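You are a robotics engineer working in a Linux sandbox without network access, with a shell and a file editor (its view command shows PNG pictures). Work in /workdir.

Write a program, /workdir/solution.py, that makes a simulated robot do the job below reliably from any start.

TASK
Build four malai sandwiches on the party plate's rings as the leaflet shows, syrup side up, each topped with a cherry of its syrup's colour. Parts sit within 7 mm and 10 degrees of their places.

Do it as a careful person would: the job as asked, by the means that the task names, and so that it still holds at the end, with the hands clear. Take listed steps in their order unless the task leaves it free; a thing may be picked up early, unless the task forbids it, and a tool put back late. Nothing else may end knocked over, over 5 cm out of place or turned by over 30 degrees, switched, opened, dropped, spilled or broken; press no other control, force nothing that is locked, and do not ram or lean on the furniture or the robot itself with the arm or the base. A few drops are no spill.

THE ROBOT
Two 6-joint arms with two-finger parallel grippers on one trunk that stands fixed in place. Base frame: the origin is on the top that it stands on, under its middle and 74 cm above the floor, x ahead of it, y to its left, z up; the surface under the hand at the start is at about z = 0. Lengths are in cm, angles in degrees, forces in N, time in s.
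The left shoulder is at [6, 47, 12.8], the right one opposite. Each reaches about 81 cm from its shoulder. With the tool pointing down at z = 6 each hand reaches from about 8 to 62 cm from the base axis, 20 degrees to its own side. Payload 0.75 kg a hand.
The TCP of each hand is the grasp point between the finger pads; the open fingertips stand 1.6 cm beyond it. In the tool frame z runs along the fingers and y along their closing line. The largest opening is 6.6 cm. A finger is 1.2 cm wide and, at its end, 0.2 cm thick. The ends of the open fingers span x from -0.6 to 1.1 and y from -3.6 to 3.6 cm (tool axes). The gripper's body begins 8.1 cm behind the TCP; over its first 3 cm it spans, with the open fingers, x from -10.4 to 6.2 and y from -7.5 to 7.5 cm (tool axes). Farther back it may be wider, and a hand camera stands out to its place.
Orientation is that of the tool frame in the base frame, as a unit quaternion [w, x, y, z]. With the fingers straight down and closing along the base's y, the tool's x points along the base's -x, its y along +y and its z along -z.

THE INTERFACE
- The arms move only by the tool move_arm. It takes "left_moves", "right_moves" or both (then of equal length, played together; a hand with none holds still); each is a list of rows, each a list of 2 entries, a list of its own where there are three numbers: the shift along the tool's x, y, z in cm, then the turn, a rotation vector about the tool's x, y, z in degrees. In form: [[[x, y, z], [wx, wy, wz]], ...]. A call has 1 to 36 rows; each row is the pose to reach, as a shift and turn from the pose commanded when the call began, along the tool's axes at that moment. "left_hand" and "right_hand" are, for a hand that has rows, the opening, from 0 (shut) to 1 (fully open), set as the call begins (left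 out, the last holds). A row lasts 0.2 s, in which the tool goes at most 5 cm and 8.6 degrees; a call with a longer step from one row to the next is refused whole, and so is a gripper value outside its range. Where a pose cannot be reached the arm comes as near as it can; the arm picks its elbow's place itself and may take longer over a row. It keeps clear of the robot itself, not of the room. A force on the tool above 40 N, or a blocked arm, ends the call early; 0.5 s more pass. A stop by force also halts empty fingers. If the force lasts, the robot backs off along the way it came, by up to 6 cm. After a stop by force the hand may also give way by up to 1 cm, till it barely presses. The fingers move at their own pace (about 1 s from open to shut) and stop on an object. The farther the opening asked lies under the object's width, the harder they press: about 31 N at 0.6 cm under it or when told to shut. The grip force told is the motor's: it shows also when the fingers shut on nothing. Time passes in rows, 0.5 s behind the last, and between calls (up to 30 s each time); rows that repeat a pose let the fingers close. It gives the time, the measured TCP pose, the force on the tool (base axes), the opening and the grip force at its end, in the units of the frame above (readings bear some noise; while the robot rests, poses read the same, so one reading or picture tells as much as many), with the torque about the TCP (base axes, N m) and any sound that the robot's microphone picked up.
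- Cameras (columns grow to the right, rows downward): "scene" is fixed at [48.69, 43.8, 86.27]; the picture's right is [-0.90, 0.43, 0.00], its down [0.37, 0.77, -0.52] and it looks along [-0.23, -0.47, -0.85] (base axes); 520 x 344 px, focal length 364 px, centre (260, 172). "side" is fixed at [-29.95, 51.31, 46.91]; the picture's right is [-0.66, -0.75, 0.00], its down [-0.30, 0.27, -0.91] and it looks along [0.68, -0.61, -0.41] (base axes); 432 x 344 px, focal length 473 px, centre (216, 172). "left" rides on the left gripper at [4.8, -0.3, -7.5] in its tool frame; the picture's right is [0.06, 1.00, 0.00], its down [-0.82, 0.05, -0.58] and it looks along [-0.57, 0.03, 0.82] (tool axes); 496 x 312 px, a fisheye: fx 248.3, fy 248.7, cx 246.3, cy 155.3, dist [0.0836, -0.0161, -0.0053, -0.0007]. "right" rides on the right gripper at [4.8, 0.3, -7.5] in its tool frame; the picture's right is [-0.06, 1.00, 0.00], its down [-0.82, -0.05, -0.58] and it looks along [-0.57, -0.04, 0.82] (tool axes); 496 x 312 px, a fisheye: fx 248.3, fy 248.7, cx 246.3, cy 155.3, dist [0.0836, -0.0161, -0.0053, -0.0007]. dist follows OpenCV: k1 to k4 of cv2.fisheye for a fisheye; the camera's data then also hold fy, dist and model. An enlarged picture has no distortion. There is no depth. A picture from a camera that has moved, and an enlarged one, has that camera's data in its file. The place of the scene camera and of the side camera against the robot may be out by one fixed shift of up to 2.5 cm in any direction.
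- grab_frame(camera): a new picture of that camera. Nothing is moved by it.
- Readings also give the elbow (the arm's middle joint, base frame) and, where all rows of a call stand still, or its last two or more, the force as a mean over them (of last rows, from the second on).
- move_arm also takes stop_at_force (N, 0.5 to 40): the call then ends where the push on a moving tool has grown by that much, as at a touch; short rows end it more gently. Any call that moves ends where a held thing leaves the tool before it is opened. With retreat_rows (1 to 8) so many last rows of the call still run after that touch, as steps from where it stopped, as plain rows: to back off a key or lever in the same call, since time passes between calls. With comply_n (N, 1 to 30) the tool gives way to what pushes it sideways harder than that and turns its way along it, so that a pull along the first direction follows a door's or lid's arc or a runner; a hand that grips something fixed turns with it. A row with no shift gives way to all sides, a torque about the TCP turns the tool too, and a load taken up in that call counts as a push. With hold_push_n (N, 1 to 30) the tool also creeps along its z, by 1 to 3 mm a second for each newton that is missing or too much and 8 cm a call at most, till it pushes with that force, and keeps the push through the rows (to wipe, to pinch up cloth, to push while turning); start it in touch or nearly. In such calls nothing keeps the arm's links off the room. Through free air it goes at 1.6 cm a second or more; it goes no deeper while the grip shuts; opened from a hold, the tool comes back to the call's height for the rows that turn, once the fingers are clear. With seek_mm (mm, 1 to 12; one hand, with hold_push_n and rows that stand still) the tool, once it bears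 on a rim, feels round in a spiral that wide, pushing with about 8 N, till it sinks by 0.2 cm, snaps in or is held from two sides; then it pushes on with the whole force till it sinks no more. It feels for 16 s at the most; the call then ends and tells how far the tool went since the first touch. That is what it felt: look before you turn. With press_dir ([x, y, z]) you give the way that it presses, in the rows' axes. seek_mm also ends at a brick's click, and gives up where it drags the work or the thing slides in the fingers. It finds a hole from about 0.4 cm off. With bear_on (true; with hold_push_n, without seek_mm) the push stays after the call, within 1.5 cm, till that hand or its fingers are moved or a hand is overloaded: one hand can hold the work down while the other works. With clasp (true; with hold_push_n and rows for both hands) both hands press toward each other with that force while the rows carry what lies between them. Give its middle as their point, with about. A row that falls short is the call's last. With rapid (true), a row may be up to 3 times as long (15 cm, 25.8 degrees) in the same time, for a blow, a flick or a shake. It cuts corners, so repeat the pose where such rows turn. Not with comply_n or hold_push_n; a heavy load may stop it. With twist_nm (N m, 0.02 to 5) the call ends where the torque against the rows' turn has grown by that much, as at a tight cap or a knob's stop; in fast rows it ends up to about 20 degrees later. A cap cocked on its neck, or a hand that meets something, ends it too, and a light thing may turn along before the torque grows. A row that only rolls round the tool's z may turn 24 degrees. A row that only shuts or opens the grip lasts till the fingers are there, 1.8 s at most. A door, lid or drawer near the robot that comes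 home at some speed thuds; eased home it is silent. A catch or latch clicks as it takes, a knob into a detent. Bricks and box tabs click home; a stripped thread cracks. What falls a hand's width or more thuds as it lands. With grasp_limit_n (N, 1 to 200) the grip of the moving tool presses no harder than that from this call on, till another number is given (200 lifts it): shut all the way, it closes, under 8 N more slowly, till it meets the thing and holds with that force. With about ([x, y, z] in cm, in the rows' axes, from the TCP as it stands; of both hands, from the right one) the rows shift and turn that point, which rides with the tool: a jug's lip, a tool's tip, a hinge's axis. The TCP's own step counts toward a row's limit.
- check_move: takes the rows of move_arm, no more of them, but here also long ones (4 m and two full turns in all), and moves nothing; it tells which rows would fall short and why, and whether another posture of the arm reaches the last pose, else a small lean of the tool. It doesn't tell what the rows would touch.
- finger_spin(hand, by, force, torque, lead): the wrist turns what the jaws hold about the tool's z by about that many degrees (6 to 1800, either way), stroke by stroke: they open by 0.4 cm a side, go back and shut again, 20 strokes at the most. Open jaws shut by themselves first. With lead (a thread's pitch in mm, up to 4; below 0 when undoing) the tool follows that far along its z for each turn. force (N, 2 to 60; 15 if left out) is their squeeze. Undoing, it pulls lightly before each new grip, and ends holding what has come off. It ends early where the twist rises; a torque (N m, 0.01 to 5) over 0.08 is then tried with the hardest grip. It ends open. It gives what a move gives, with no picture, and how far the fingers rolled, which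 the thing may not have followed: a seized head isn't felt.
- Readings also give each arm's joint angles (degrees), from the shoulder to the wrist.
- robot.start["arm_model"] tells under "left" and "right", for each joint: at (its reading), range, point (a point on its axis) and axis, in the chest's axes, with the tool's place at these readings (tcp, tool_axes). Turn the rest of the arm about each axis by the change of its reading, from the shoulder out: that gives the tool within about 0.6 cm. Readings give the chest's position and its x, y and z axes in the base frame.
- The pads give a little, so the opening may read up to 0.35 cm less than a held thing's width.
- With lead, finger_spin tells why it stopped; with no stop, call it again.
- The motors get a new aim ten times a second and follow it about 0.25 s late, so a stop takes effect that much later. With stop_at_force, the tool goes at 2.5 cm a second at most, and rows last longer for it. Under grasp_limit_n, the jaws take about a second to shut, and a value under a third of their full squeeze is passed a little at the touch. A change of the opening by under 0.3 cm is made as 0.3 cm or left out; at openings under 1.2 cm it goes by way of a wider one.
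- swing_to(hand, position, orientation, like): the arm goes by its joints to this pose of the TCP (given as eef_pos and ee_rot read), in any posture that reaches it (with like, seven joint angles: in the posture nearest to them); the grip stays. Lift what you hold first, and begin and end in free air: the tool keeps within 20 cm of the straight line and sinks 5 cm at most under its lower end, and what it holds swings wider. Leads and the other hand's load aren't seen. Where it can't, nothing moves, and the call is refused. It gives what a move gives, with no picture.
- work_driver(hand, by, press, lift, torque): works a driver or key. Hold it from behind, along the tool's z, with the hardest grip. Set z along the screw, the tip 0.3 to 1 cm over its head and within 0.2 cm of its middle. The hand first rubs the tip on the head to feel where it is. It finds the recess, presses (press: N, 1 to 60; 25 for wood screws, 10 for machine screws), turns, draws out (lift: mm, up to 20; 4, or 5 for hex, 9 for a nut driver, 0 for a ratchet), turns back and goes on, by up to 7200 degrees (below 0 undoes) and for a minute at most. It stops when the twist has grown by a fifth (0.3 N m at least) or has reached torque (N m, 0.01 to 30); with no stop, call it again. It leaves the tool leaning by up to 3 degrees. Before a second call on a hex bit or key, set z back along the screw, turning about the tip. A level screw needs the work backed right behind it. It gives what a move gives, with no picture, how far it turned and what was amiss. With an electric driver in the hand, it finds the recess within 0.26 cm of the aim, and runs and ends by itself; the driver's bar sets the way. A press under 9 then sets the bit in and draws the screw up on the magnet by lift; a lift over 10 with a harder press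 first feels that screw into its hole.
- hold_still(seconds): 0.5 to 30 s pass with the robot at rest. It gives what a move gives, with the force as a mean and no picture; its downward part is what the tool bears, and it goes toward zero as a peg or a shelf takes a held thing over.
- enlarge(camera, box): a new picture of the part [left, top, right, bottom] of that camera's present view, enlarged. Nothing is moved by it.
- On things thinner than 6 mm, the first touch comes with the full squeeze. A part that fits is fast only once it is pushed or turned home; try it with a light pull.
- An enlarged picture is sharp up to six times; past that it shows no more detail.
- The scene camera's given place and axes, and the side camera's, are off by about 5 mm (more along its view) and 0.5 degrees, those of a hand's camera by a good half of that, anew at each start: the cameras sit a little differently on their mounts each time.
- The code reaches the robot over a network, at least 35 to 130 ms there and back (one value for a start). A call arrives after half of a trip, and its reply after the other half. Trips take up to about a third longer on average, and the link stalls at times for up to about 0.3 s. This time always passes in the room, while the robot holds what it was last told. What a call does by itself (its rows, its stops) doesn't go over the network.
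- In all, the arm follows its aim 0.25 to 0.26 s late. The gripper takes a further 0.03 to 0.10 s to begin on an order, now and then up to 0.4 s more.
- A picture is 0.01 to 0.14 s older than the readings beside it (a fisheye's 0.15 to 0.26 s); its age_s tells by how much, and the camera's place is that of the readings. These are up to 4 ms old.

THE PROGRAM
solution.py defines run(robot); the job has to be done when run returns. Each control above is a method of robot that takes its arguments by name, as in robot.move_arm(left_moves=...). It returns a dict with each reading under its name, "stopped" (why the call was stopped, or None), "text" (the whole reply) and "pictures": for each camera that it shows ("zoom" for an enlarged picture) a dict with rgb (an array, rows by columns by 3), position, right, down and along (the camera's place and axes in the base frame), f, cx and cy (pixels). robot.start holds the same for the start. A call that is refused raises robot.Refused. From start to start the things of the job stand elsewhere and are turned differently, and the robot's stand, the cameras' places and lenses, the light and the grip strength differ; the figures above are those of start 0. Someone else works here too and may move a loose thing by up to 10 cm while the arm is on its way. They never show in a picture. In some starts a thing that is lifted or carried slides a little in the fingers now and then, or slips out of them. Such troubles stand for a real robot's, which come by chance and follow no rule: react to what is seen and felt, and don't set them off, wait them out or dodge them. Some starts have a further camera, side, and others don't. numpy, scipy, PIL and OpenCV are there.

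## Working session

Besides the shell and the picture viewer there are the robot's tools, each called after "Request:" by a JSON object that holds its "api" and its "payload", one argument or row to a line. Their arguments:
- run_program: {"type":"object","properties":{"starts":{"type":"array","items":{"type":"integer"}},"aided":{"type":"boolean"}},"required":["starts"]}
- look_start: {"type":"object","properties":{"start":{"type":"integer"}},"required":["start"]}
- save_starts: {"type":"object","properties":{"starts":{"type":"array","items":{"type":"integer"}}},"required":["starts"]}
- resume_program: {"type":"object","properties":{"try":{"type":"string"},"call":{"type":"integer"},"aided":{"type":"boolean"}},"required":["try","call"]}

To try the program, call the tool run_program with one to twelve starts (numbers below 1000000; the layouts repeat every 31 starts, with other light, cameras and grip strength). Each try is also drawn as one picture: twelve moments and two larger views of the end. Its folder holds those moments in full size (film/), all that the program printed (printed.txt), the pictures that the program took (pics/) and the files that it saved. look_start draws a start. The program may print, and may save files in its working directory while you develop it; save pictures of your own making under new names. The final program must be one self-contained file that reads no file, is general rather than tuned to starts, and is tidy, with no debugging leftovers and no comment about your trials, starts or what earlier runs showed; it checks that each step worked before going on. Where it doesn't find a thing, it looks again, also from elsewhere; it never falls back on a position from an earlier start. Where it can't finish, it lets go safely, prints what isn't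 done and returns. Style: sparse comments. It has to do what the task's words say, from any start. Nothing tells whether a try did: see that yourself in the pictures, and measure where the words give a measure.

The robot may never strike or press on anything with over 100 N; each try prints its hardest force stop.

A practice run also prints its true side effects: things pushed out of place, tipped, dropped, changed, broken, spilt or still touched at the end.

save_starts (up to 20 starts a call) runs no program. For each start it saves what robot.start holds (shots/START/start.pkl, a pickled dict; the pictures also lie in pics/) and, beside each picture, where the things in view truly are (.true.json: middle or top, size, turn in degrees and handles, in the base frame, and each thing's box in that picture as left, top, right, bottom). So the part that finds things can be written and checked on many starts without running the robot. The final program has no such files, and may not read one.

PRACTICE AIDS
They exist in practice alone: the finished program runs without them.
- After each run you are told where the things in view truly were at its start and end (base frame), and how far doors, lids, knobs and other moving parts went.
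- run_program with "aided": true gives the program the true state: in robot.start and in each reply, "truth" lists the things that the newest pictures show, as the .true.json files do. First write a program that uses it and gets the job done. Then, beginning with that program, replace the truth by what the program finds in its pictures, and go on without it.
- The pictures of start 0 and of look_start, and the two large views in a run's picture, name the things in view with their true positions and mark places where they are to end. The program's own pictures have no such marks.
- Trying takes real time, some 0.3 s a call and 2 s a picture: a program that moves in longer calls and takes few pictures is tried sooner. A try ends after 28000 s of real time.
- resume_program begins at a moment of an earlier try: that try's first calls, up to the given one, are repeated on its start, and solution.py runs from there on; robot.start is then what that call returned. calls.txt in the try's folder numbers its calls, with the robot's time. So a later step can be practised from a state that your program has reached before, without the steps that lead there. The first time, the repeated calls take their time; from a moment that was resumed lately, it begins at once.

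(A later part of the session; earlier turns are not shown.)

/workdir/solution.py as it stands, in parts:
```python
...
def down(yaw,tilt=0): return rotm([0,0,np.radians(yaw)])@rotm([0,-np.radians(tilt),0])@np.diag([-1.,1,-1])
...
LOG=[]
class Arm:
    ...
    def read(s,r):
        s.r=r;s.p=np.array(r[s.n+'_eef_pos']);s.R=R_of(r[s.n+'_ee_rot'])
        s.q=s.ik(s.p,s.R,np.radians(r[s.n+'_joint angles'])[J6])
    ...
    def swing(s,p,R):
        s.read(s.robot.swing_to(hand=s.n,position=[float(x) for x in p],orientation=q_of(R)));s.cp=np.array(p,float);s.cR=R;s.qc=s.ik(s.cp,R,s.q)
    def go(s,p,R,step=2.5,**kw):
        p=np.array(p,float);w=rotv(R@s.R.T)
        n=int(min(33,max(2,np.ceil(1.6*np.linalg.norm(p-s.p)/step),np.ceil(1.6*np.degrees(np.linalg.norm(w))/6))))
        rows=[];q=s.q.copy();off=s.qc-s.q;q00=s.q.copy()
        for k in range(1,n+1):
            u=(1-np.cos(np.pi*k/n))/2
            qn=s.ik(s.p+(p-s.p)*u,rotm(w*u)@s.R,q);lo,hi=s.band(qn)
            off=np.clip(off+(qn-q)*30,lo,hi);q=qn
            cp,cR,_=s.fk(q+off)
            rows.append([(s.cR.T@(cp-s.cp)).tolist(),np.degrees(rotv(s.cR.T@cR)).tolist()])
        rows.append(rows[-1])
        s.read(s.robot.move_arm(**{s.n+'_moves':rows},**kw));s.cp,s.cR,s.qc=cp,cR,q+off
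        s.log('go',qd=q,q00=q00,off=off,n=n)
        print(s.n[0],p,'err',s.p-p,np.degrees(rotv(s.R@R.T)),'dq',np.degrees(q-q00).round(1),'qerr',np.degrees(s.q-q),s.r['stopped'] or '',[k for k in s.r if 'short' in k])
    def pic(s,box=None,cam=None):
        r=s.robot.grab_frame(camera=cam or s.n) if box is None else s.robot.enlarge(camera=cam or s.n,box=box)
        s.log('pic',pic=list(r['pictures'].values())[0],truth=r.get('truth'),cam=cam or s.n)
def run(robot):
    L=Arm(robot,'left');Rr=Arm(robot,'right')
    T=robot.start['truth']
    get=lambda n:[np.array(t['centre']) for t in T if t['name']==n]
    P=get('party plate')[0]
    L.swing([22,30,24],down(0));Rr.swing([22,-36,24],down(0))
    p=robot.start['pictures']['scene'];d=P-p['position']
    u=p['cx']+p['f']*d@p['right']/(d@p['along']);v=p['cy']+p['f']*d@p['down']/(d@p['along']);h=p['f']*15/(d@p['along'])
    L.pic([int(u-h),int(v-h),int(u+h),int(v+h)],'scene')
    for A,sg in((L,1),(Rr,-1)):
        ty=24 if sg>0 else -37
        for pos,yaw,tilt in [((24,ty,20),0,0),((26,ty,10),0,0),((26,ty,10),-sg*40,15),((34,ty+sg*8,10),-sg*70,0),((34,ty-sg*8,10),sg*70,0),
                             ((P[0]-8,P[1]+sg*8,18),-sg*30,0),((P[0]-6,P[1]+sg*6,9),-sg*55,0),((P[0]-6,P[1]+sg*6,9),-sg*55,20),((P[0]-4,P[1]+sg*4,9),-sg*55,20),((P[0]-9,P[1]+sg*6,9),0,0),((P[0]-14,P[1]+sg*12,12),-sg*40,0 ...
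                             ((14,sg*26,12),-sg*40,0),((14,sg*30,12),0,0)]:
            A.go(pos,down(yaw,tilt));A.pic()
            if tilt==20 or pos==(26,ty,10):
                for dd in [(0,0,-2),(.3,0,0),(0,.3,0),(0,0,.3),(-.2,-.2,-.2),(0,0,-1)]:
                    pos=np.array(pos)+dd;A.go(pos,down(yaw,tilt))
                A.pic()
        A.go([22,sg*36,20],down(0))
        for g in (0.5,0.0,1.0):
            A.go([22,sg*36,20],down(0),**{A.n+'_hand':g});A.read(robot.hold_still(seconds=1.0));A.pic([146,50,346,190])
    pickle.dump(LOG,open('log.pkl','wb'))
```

View /workdir/dev/m.png

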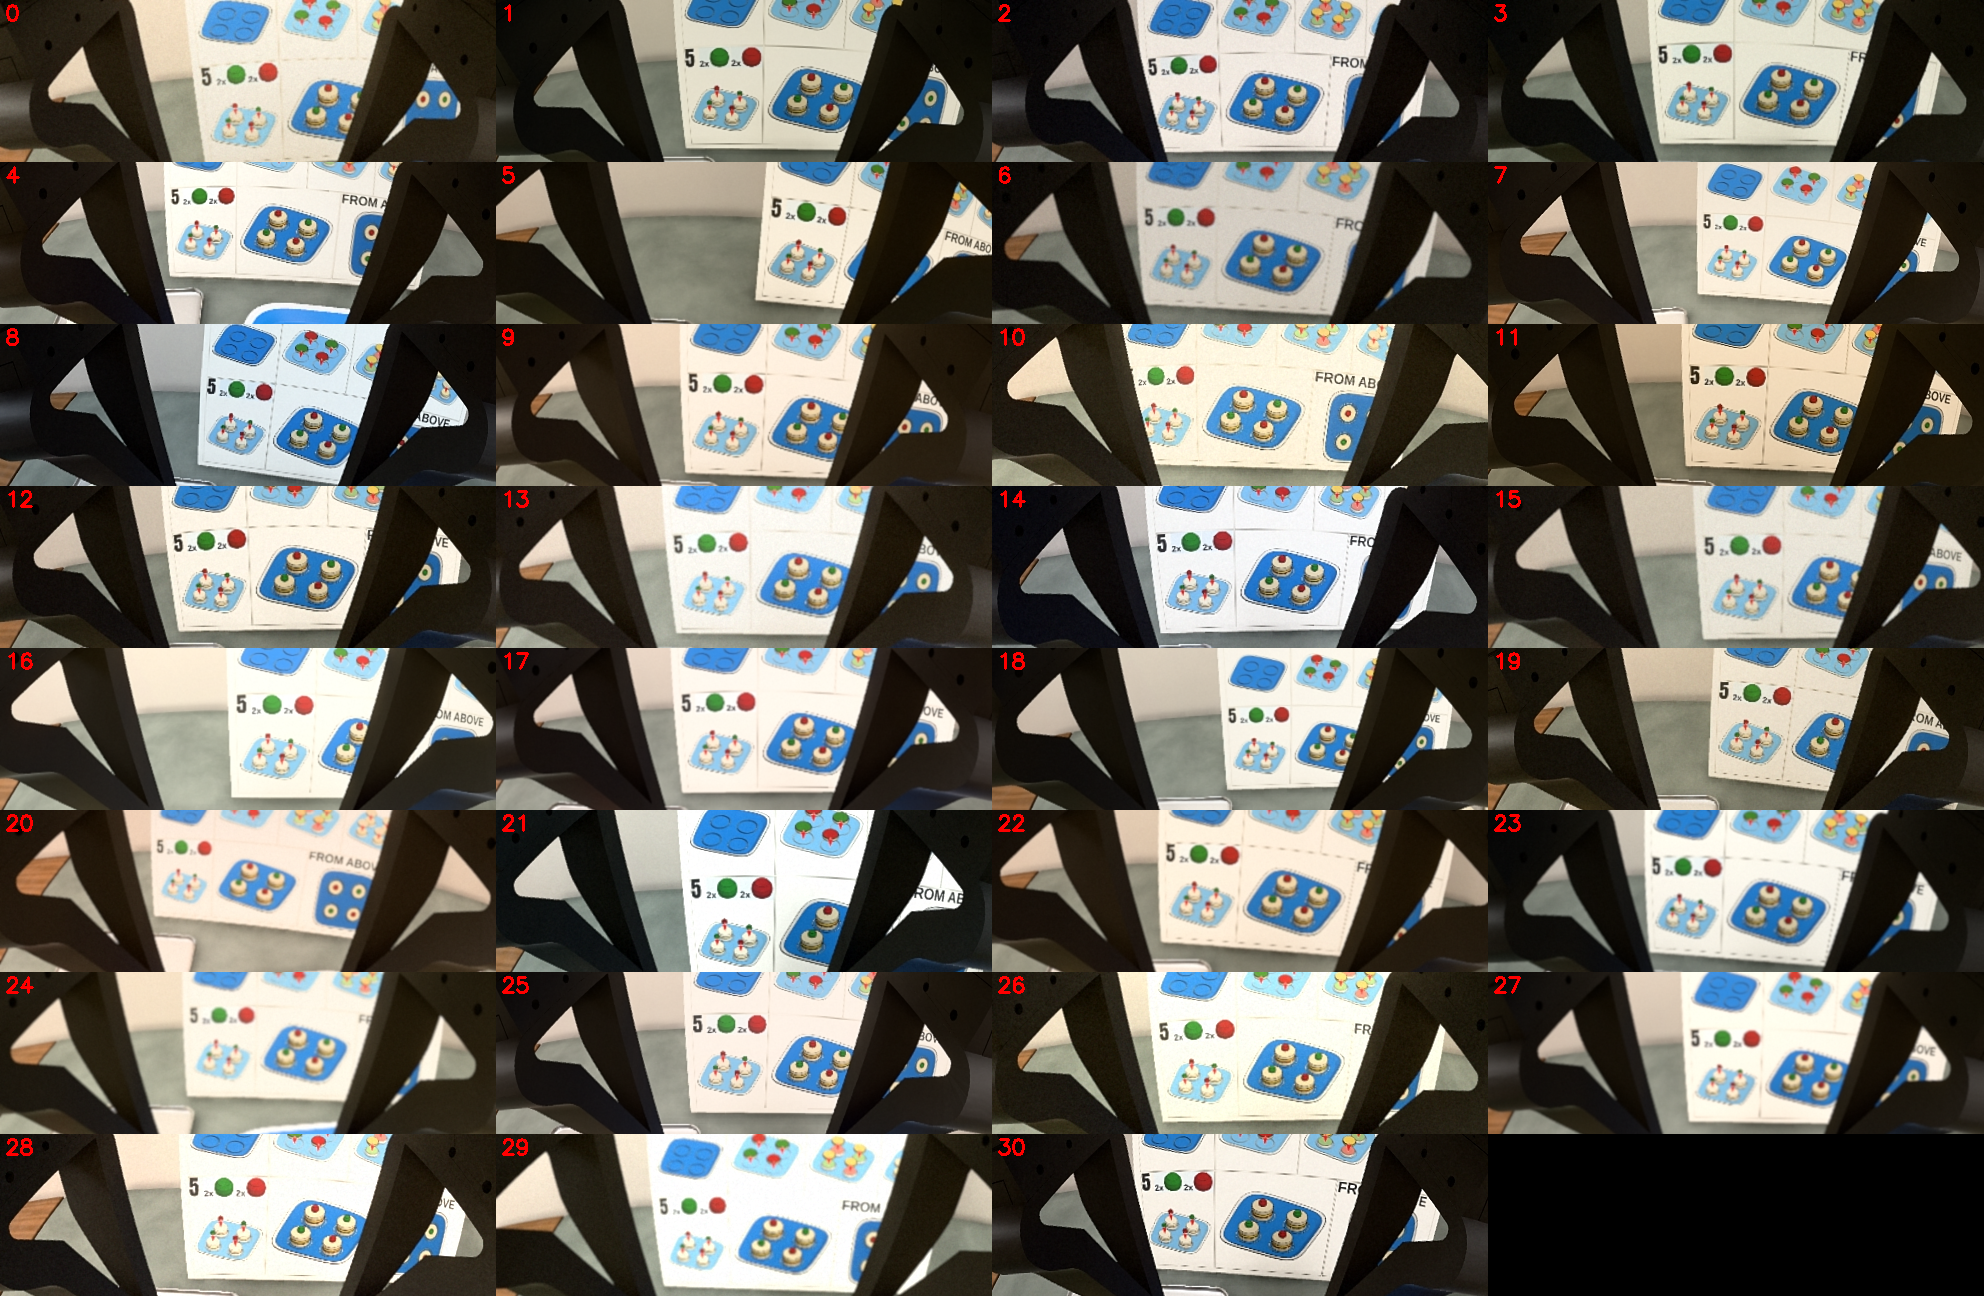

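View /workdir/dev/m2.png

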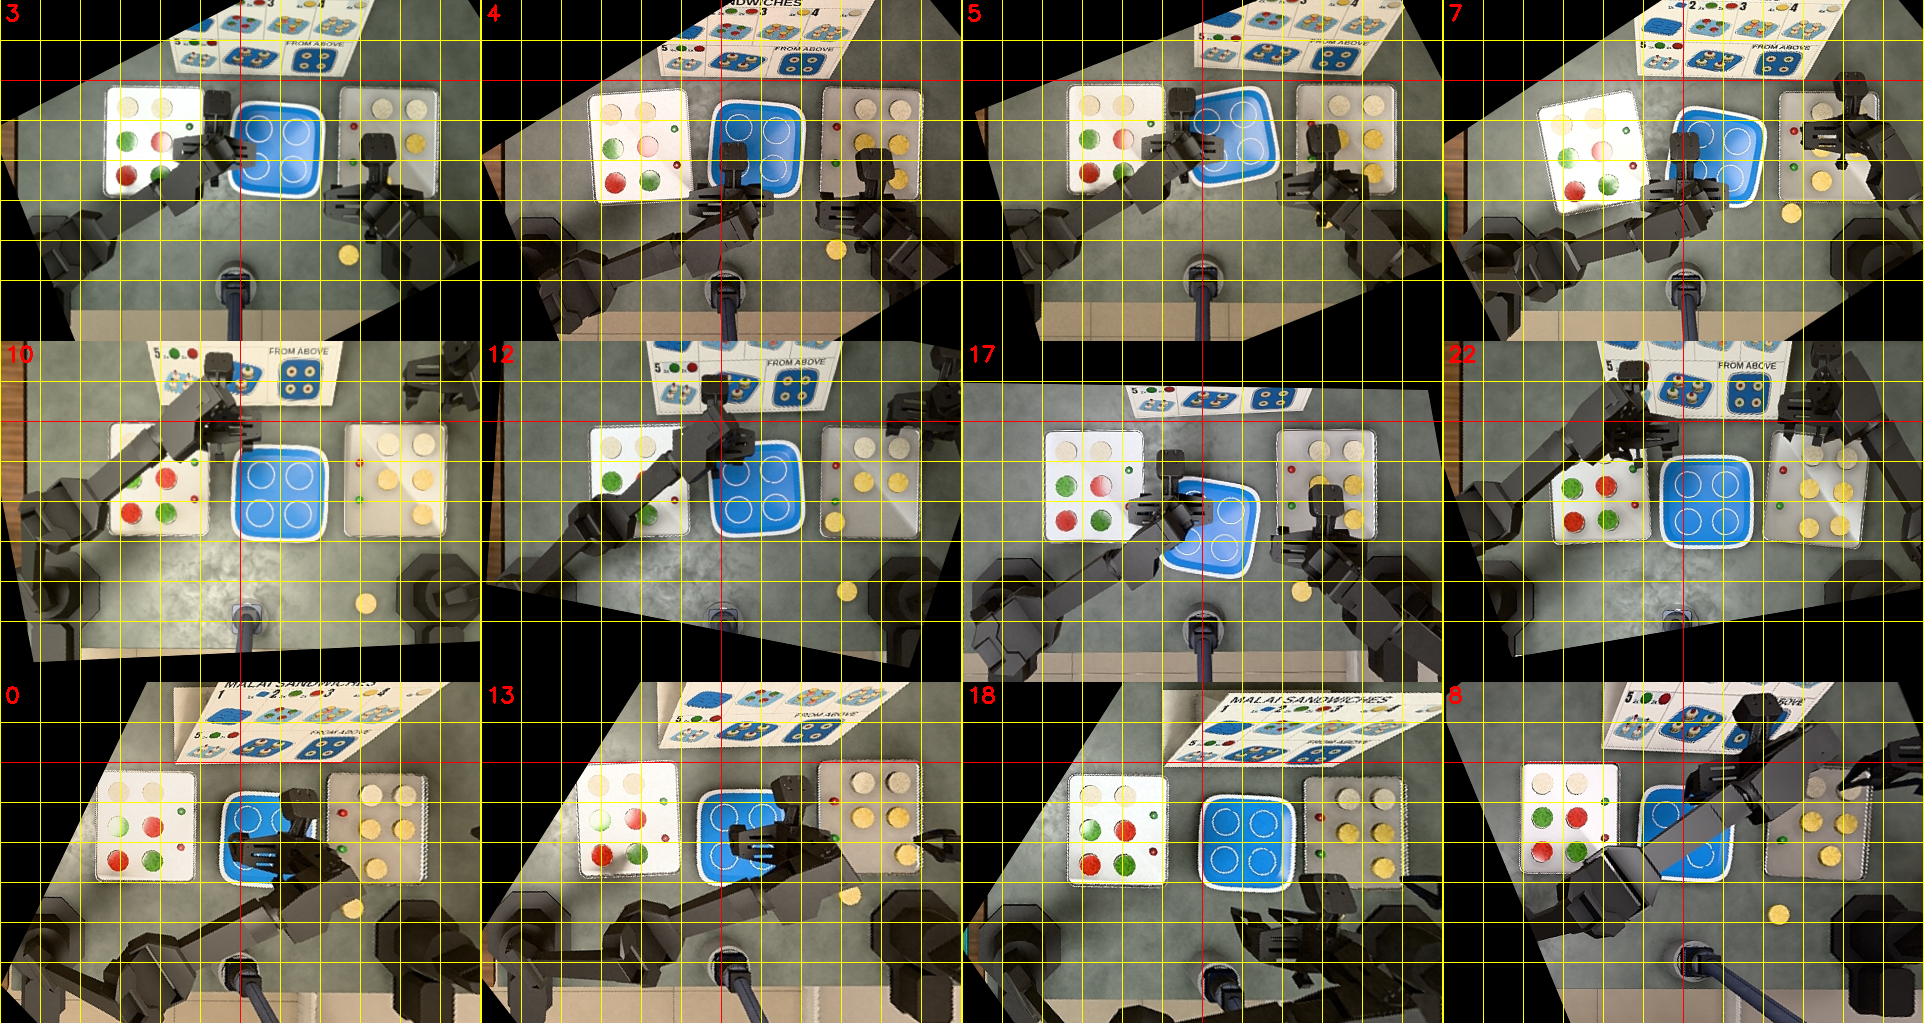

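```bash
cd /workdir; df -h . | tail -1; python3 - <<'E'
s=open('solution.py').read()
s=s[:s.index('def run(robot)')]
s=s.replace("        print(s.n[0],p,'err'","        if s.r['stopped'] or np.abs(s.p-p).max()>.5:print(s.n[0],p,'err'")
s+='''
def run(robot):
    L=Arm(robot,'left');Rr=Arm(robot,'right')
    T=robot.start['truth']
    get=lambda n:[np.array(t['centre']) for t in T if t['name']==n]
    P=get('party plate')[0]
    rng=np.random.default_rng(int(abs(P[0]*100+P[1]*10)))
    L.swing([22,30,24],down(0));Rr.swing([22,-36,24],down(0))
    for A,sg in((L,1),(Rr,-1)):
        for x,z,t in ((8,22,-10),(19,22,-5),(30,22,0),(38,20,0)):
            A.go([x,sg*27,z],down(0,t));A.pic()
        A.pic([146,50,346,190])
        names=['red syrup round','green syrup round','small white bread round','small white bread round','red candied cherry','green candied cherry'] if sg>0 else ['malai cheese disc']*3+['small white bread round']*2+['red candied cherry']
        used=[]
        for nm in names:
            C=[c for c in get(nm) if c[1]*sg>0 and tuple(c) not in used]
            c=C[rng.integers(len(C))];used.append(tuple(c))
            rad=np.degrees(np.arctan2(c[1]-sg*47,c[0]-6))
            R=down(rad*rng.uniform(0.3,1) if c[0]<40 else rng.uniform(-10,10),15)
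            A.go([c[0]-1,c[1],10],R);A.pic()
            A.go([c[0],c[1],5.2],R);A.pic();A.pic([156,0,336,180])
            A.go([c[0]-1,c[1],9],R)
        u=P[:2]-[6,sg*47];h=np.degrees(np.arctan2(u[1],u[0]));u/=np.linalg.norm(u)
        for back,z,dh,t in ((10,15,0,0),(8,9,0,15),(6,8,sg*30,15)):
            A.go(np.r_[P[:2]-u*back,z],down(h+dh,t));A.pic()
        A.go([22,sg*36,20],down(0))
    for l in LOG:
        if 'pic' in l:
            import cv2
            l['pic']=dict(l['pic'],rgb=cv2.imencode('.png',l['pic']['rgb'])[1]);l['truth']=T
        l['r'].pop('truth',None)
    pickle.dump((dict(robot.start,pictures=None),LOG),open('log.pkl','wb'))
'''
open('solution.py','w').write(s)
E
```

```text
/dev/vda        252G  1.6G   80G   2% /
```

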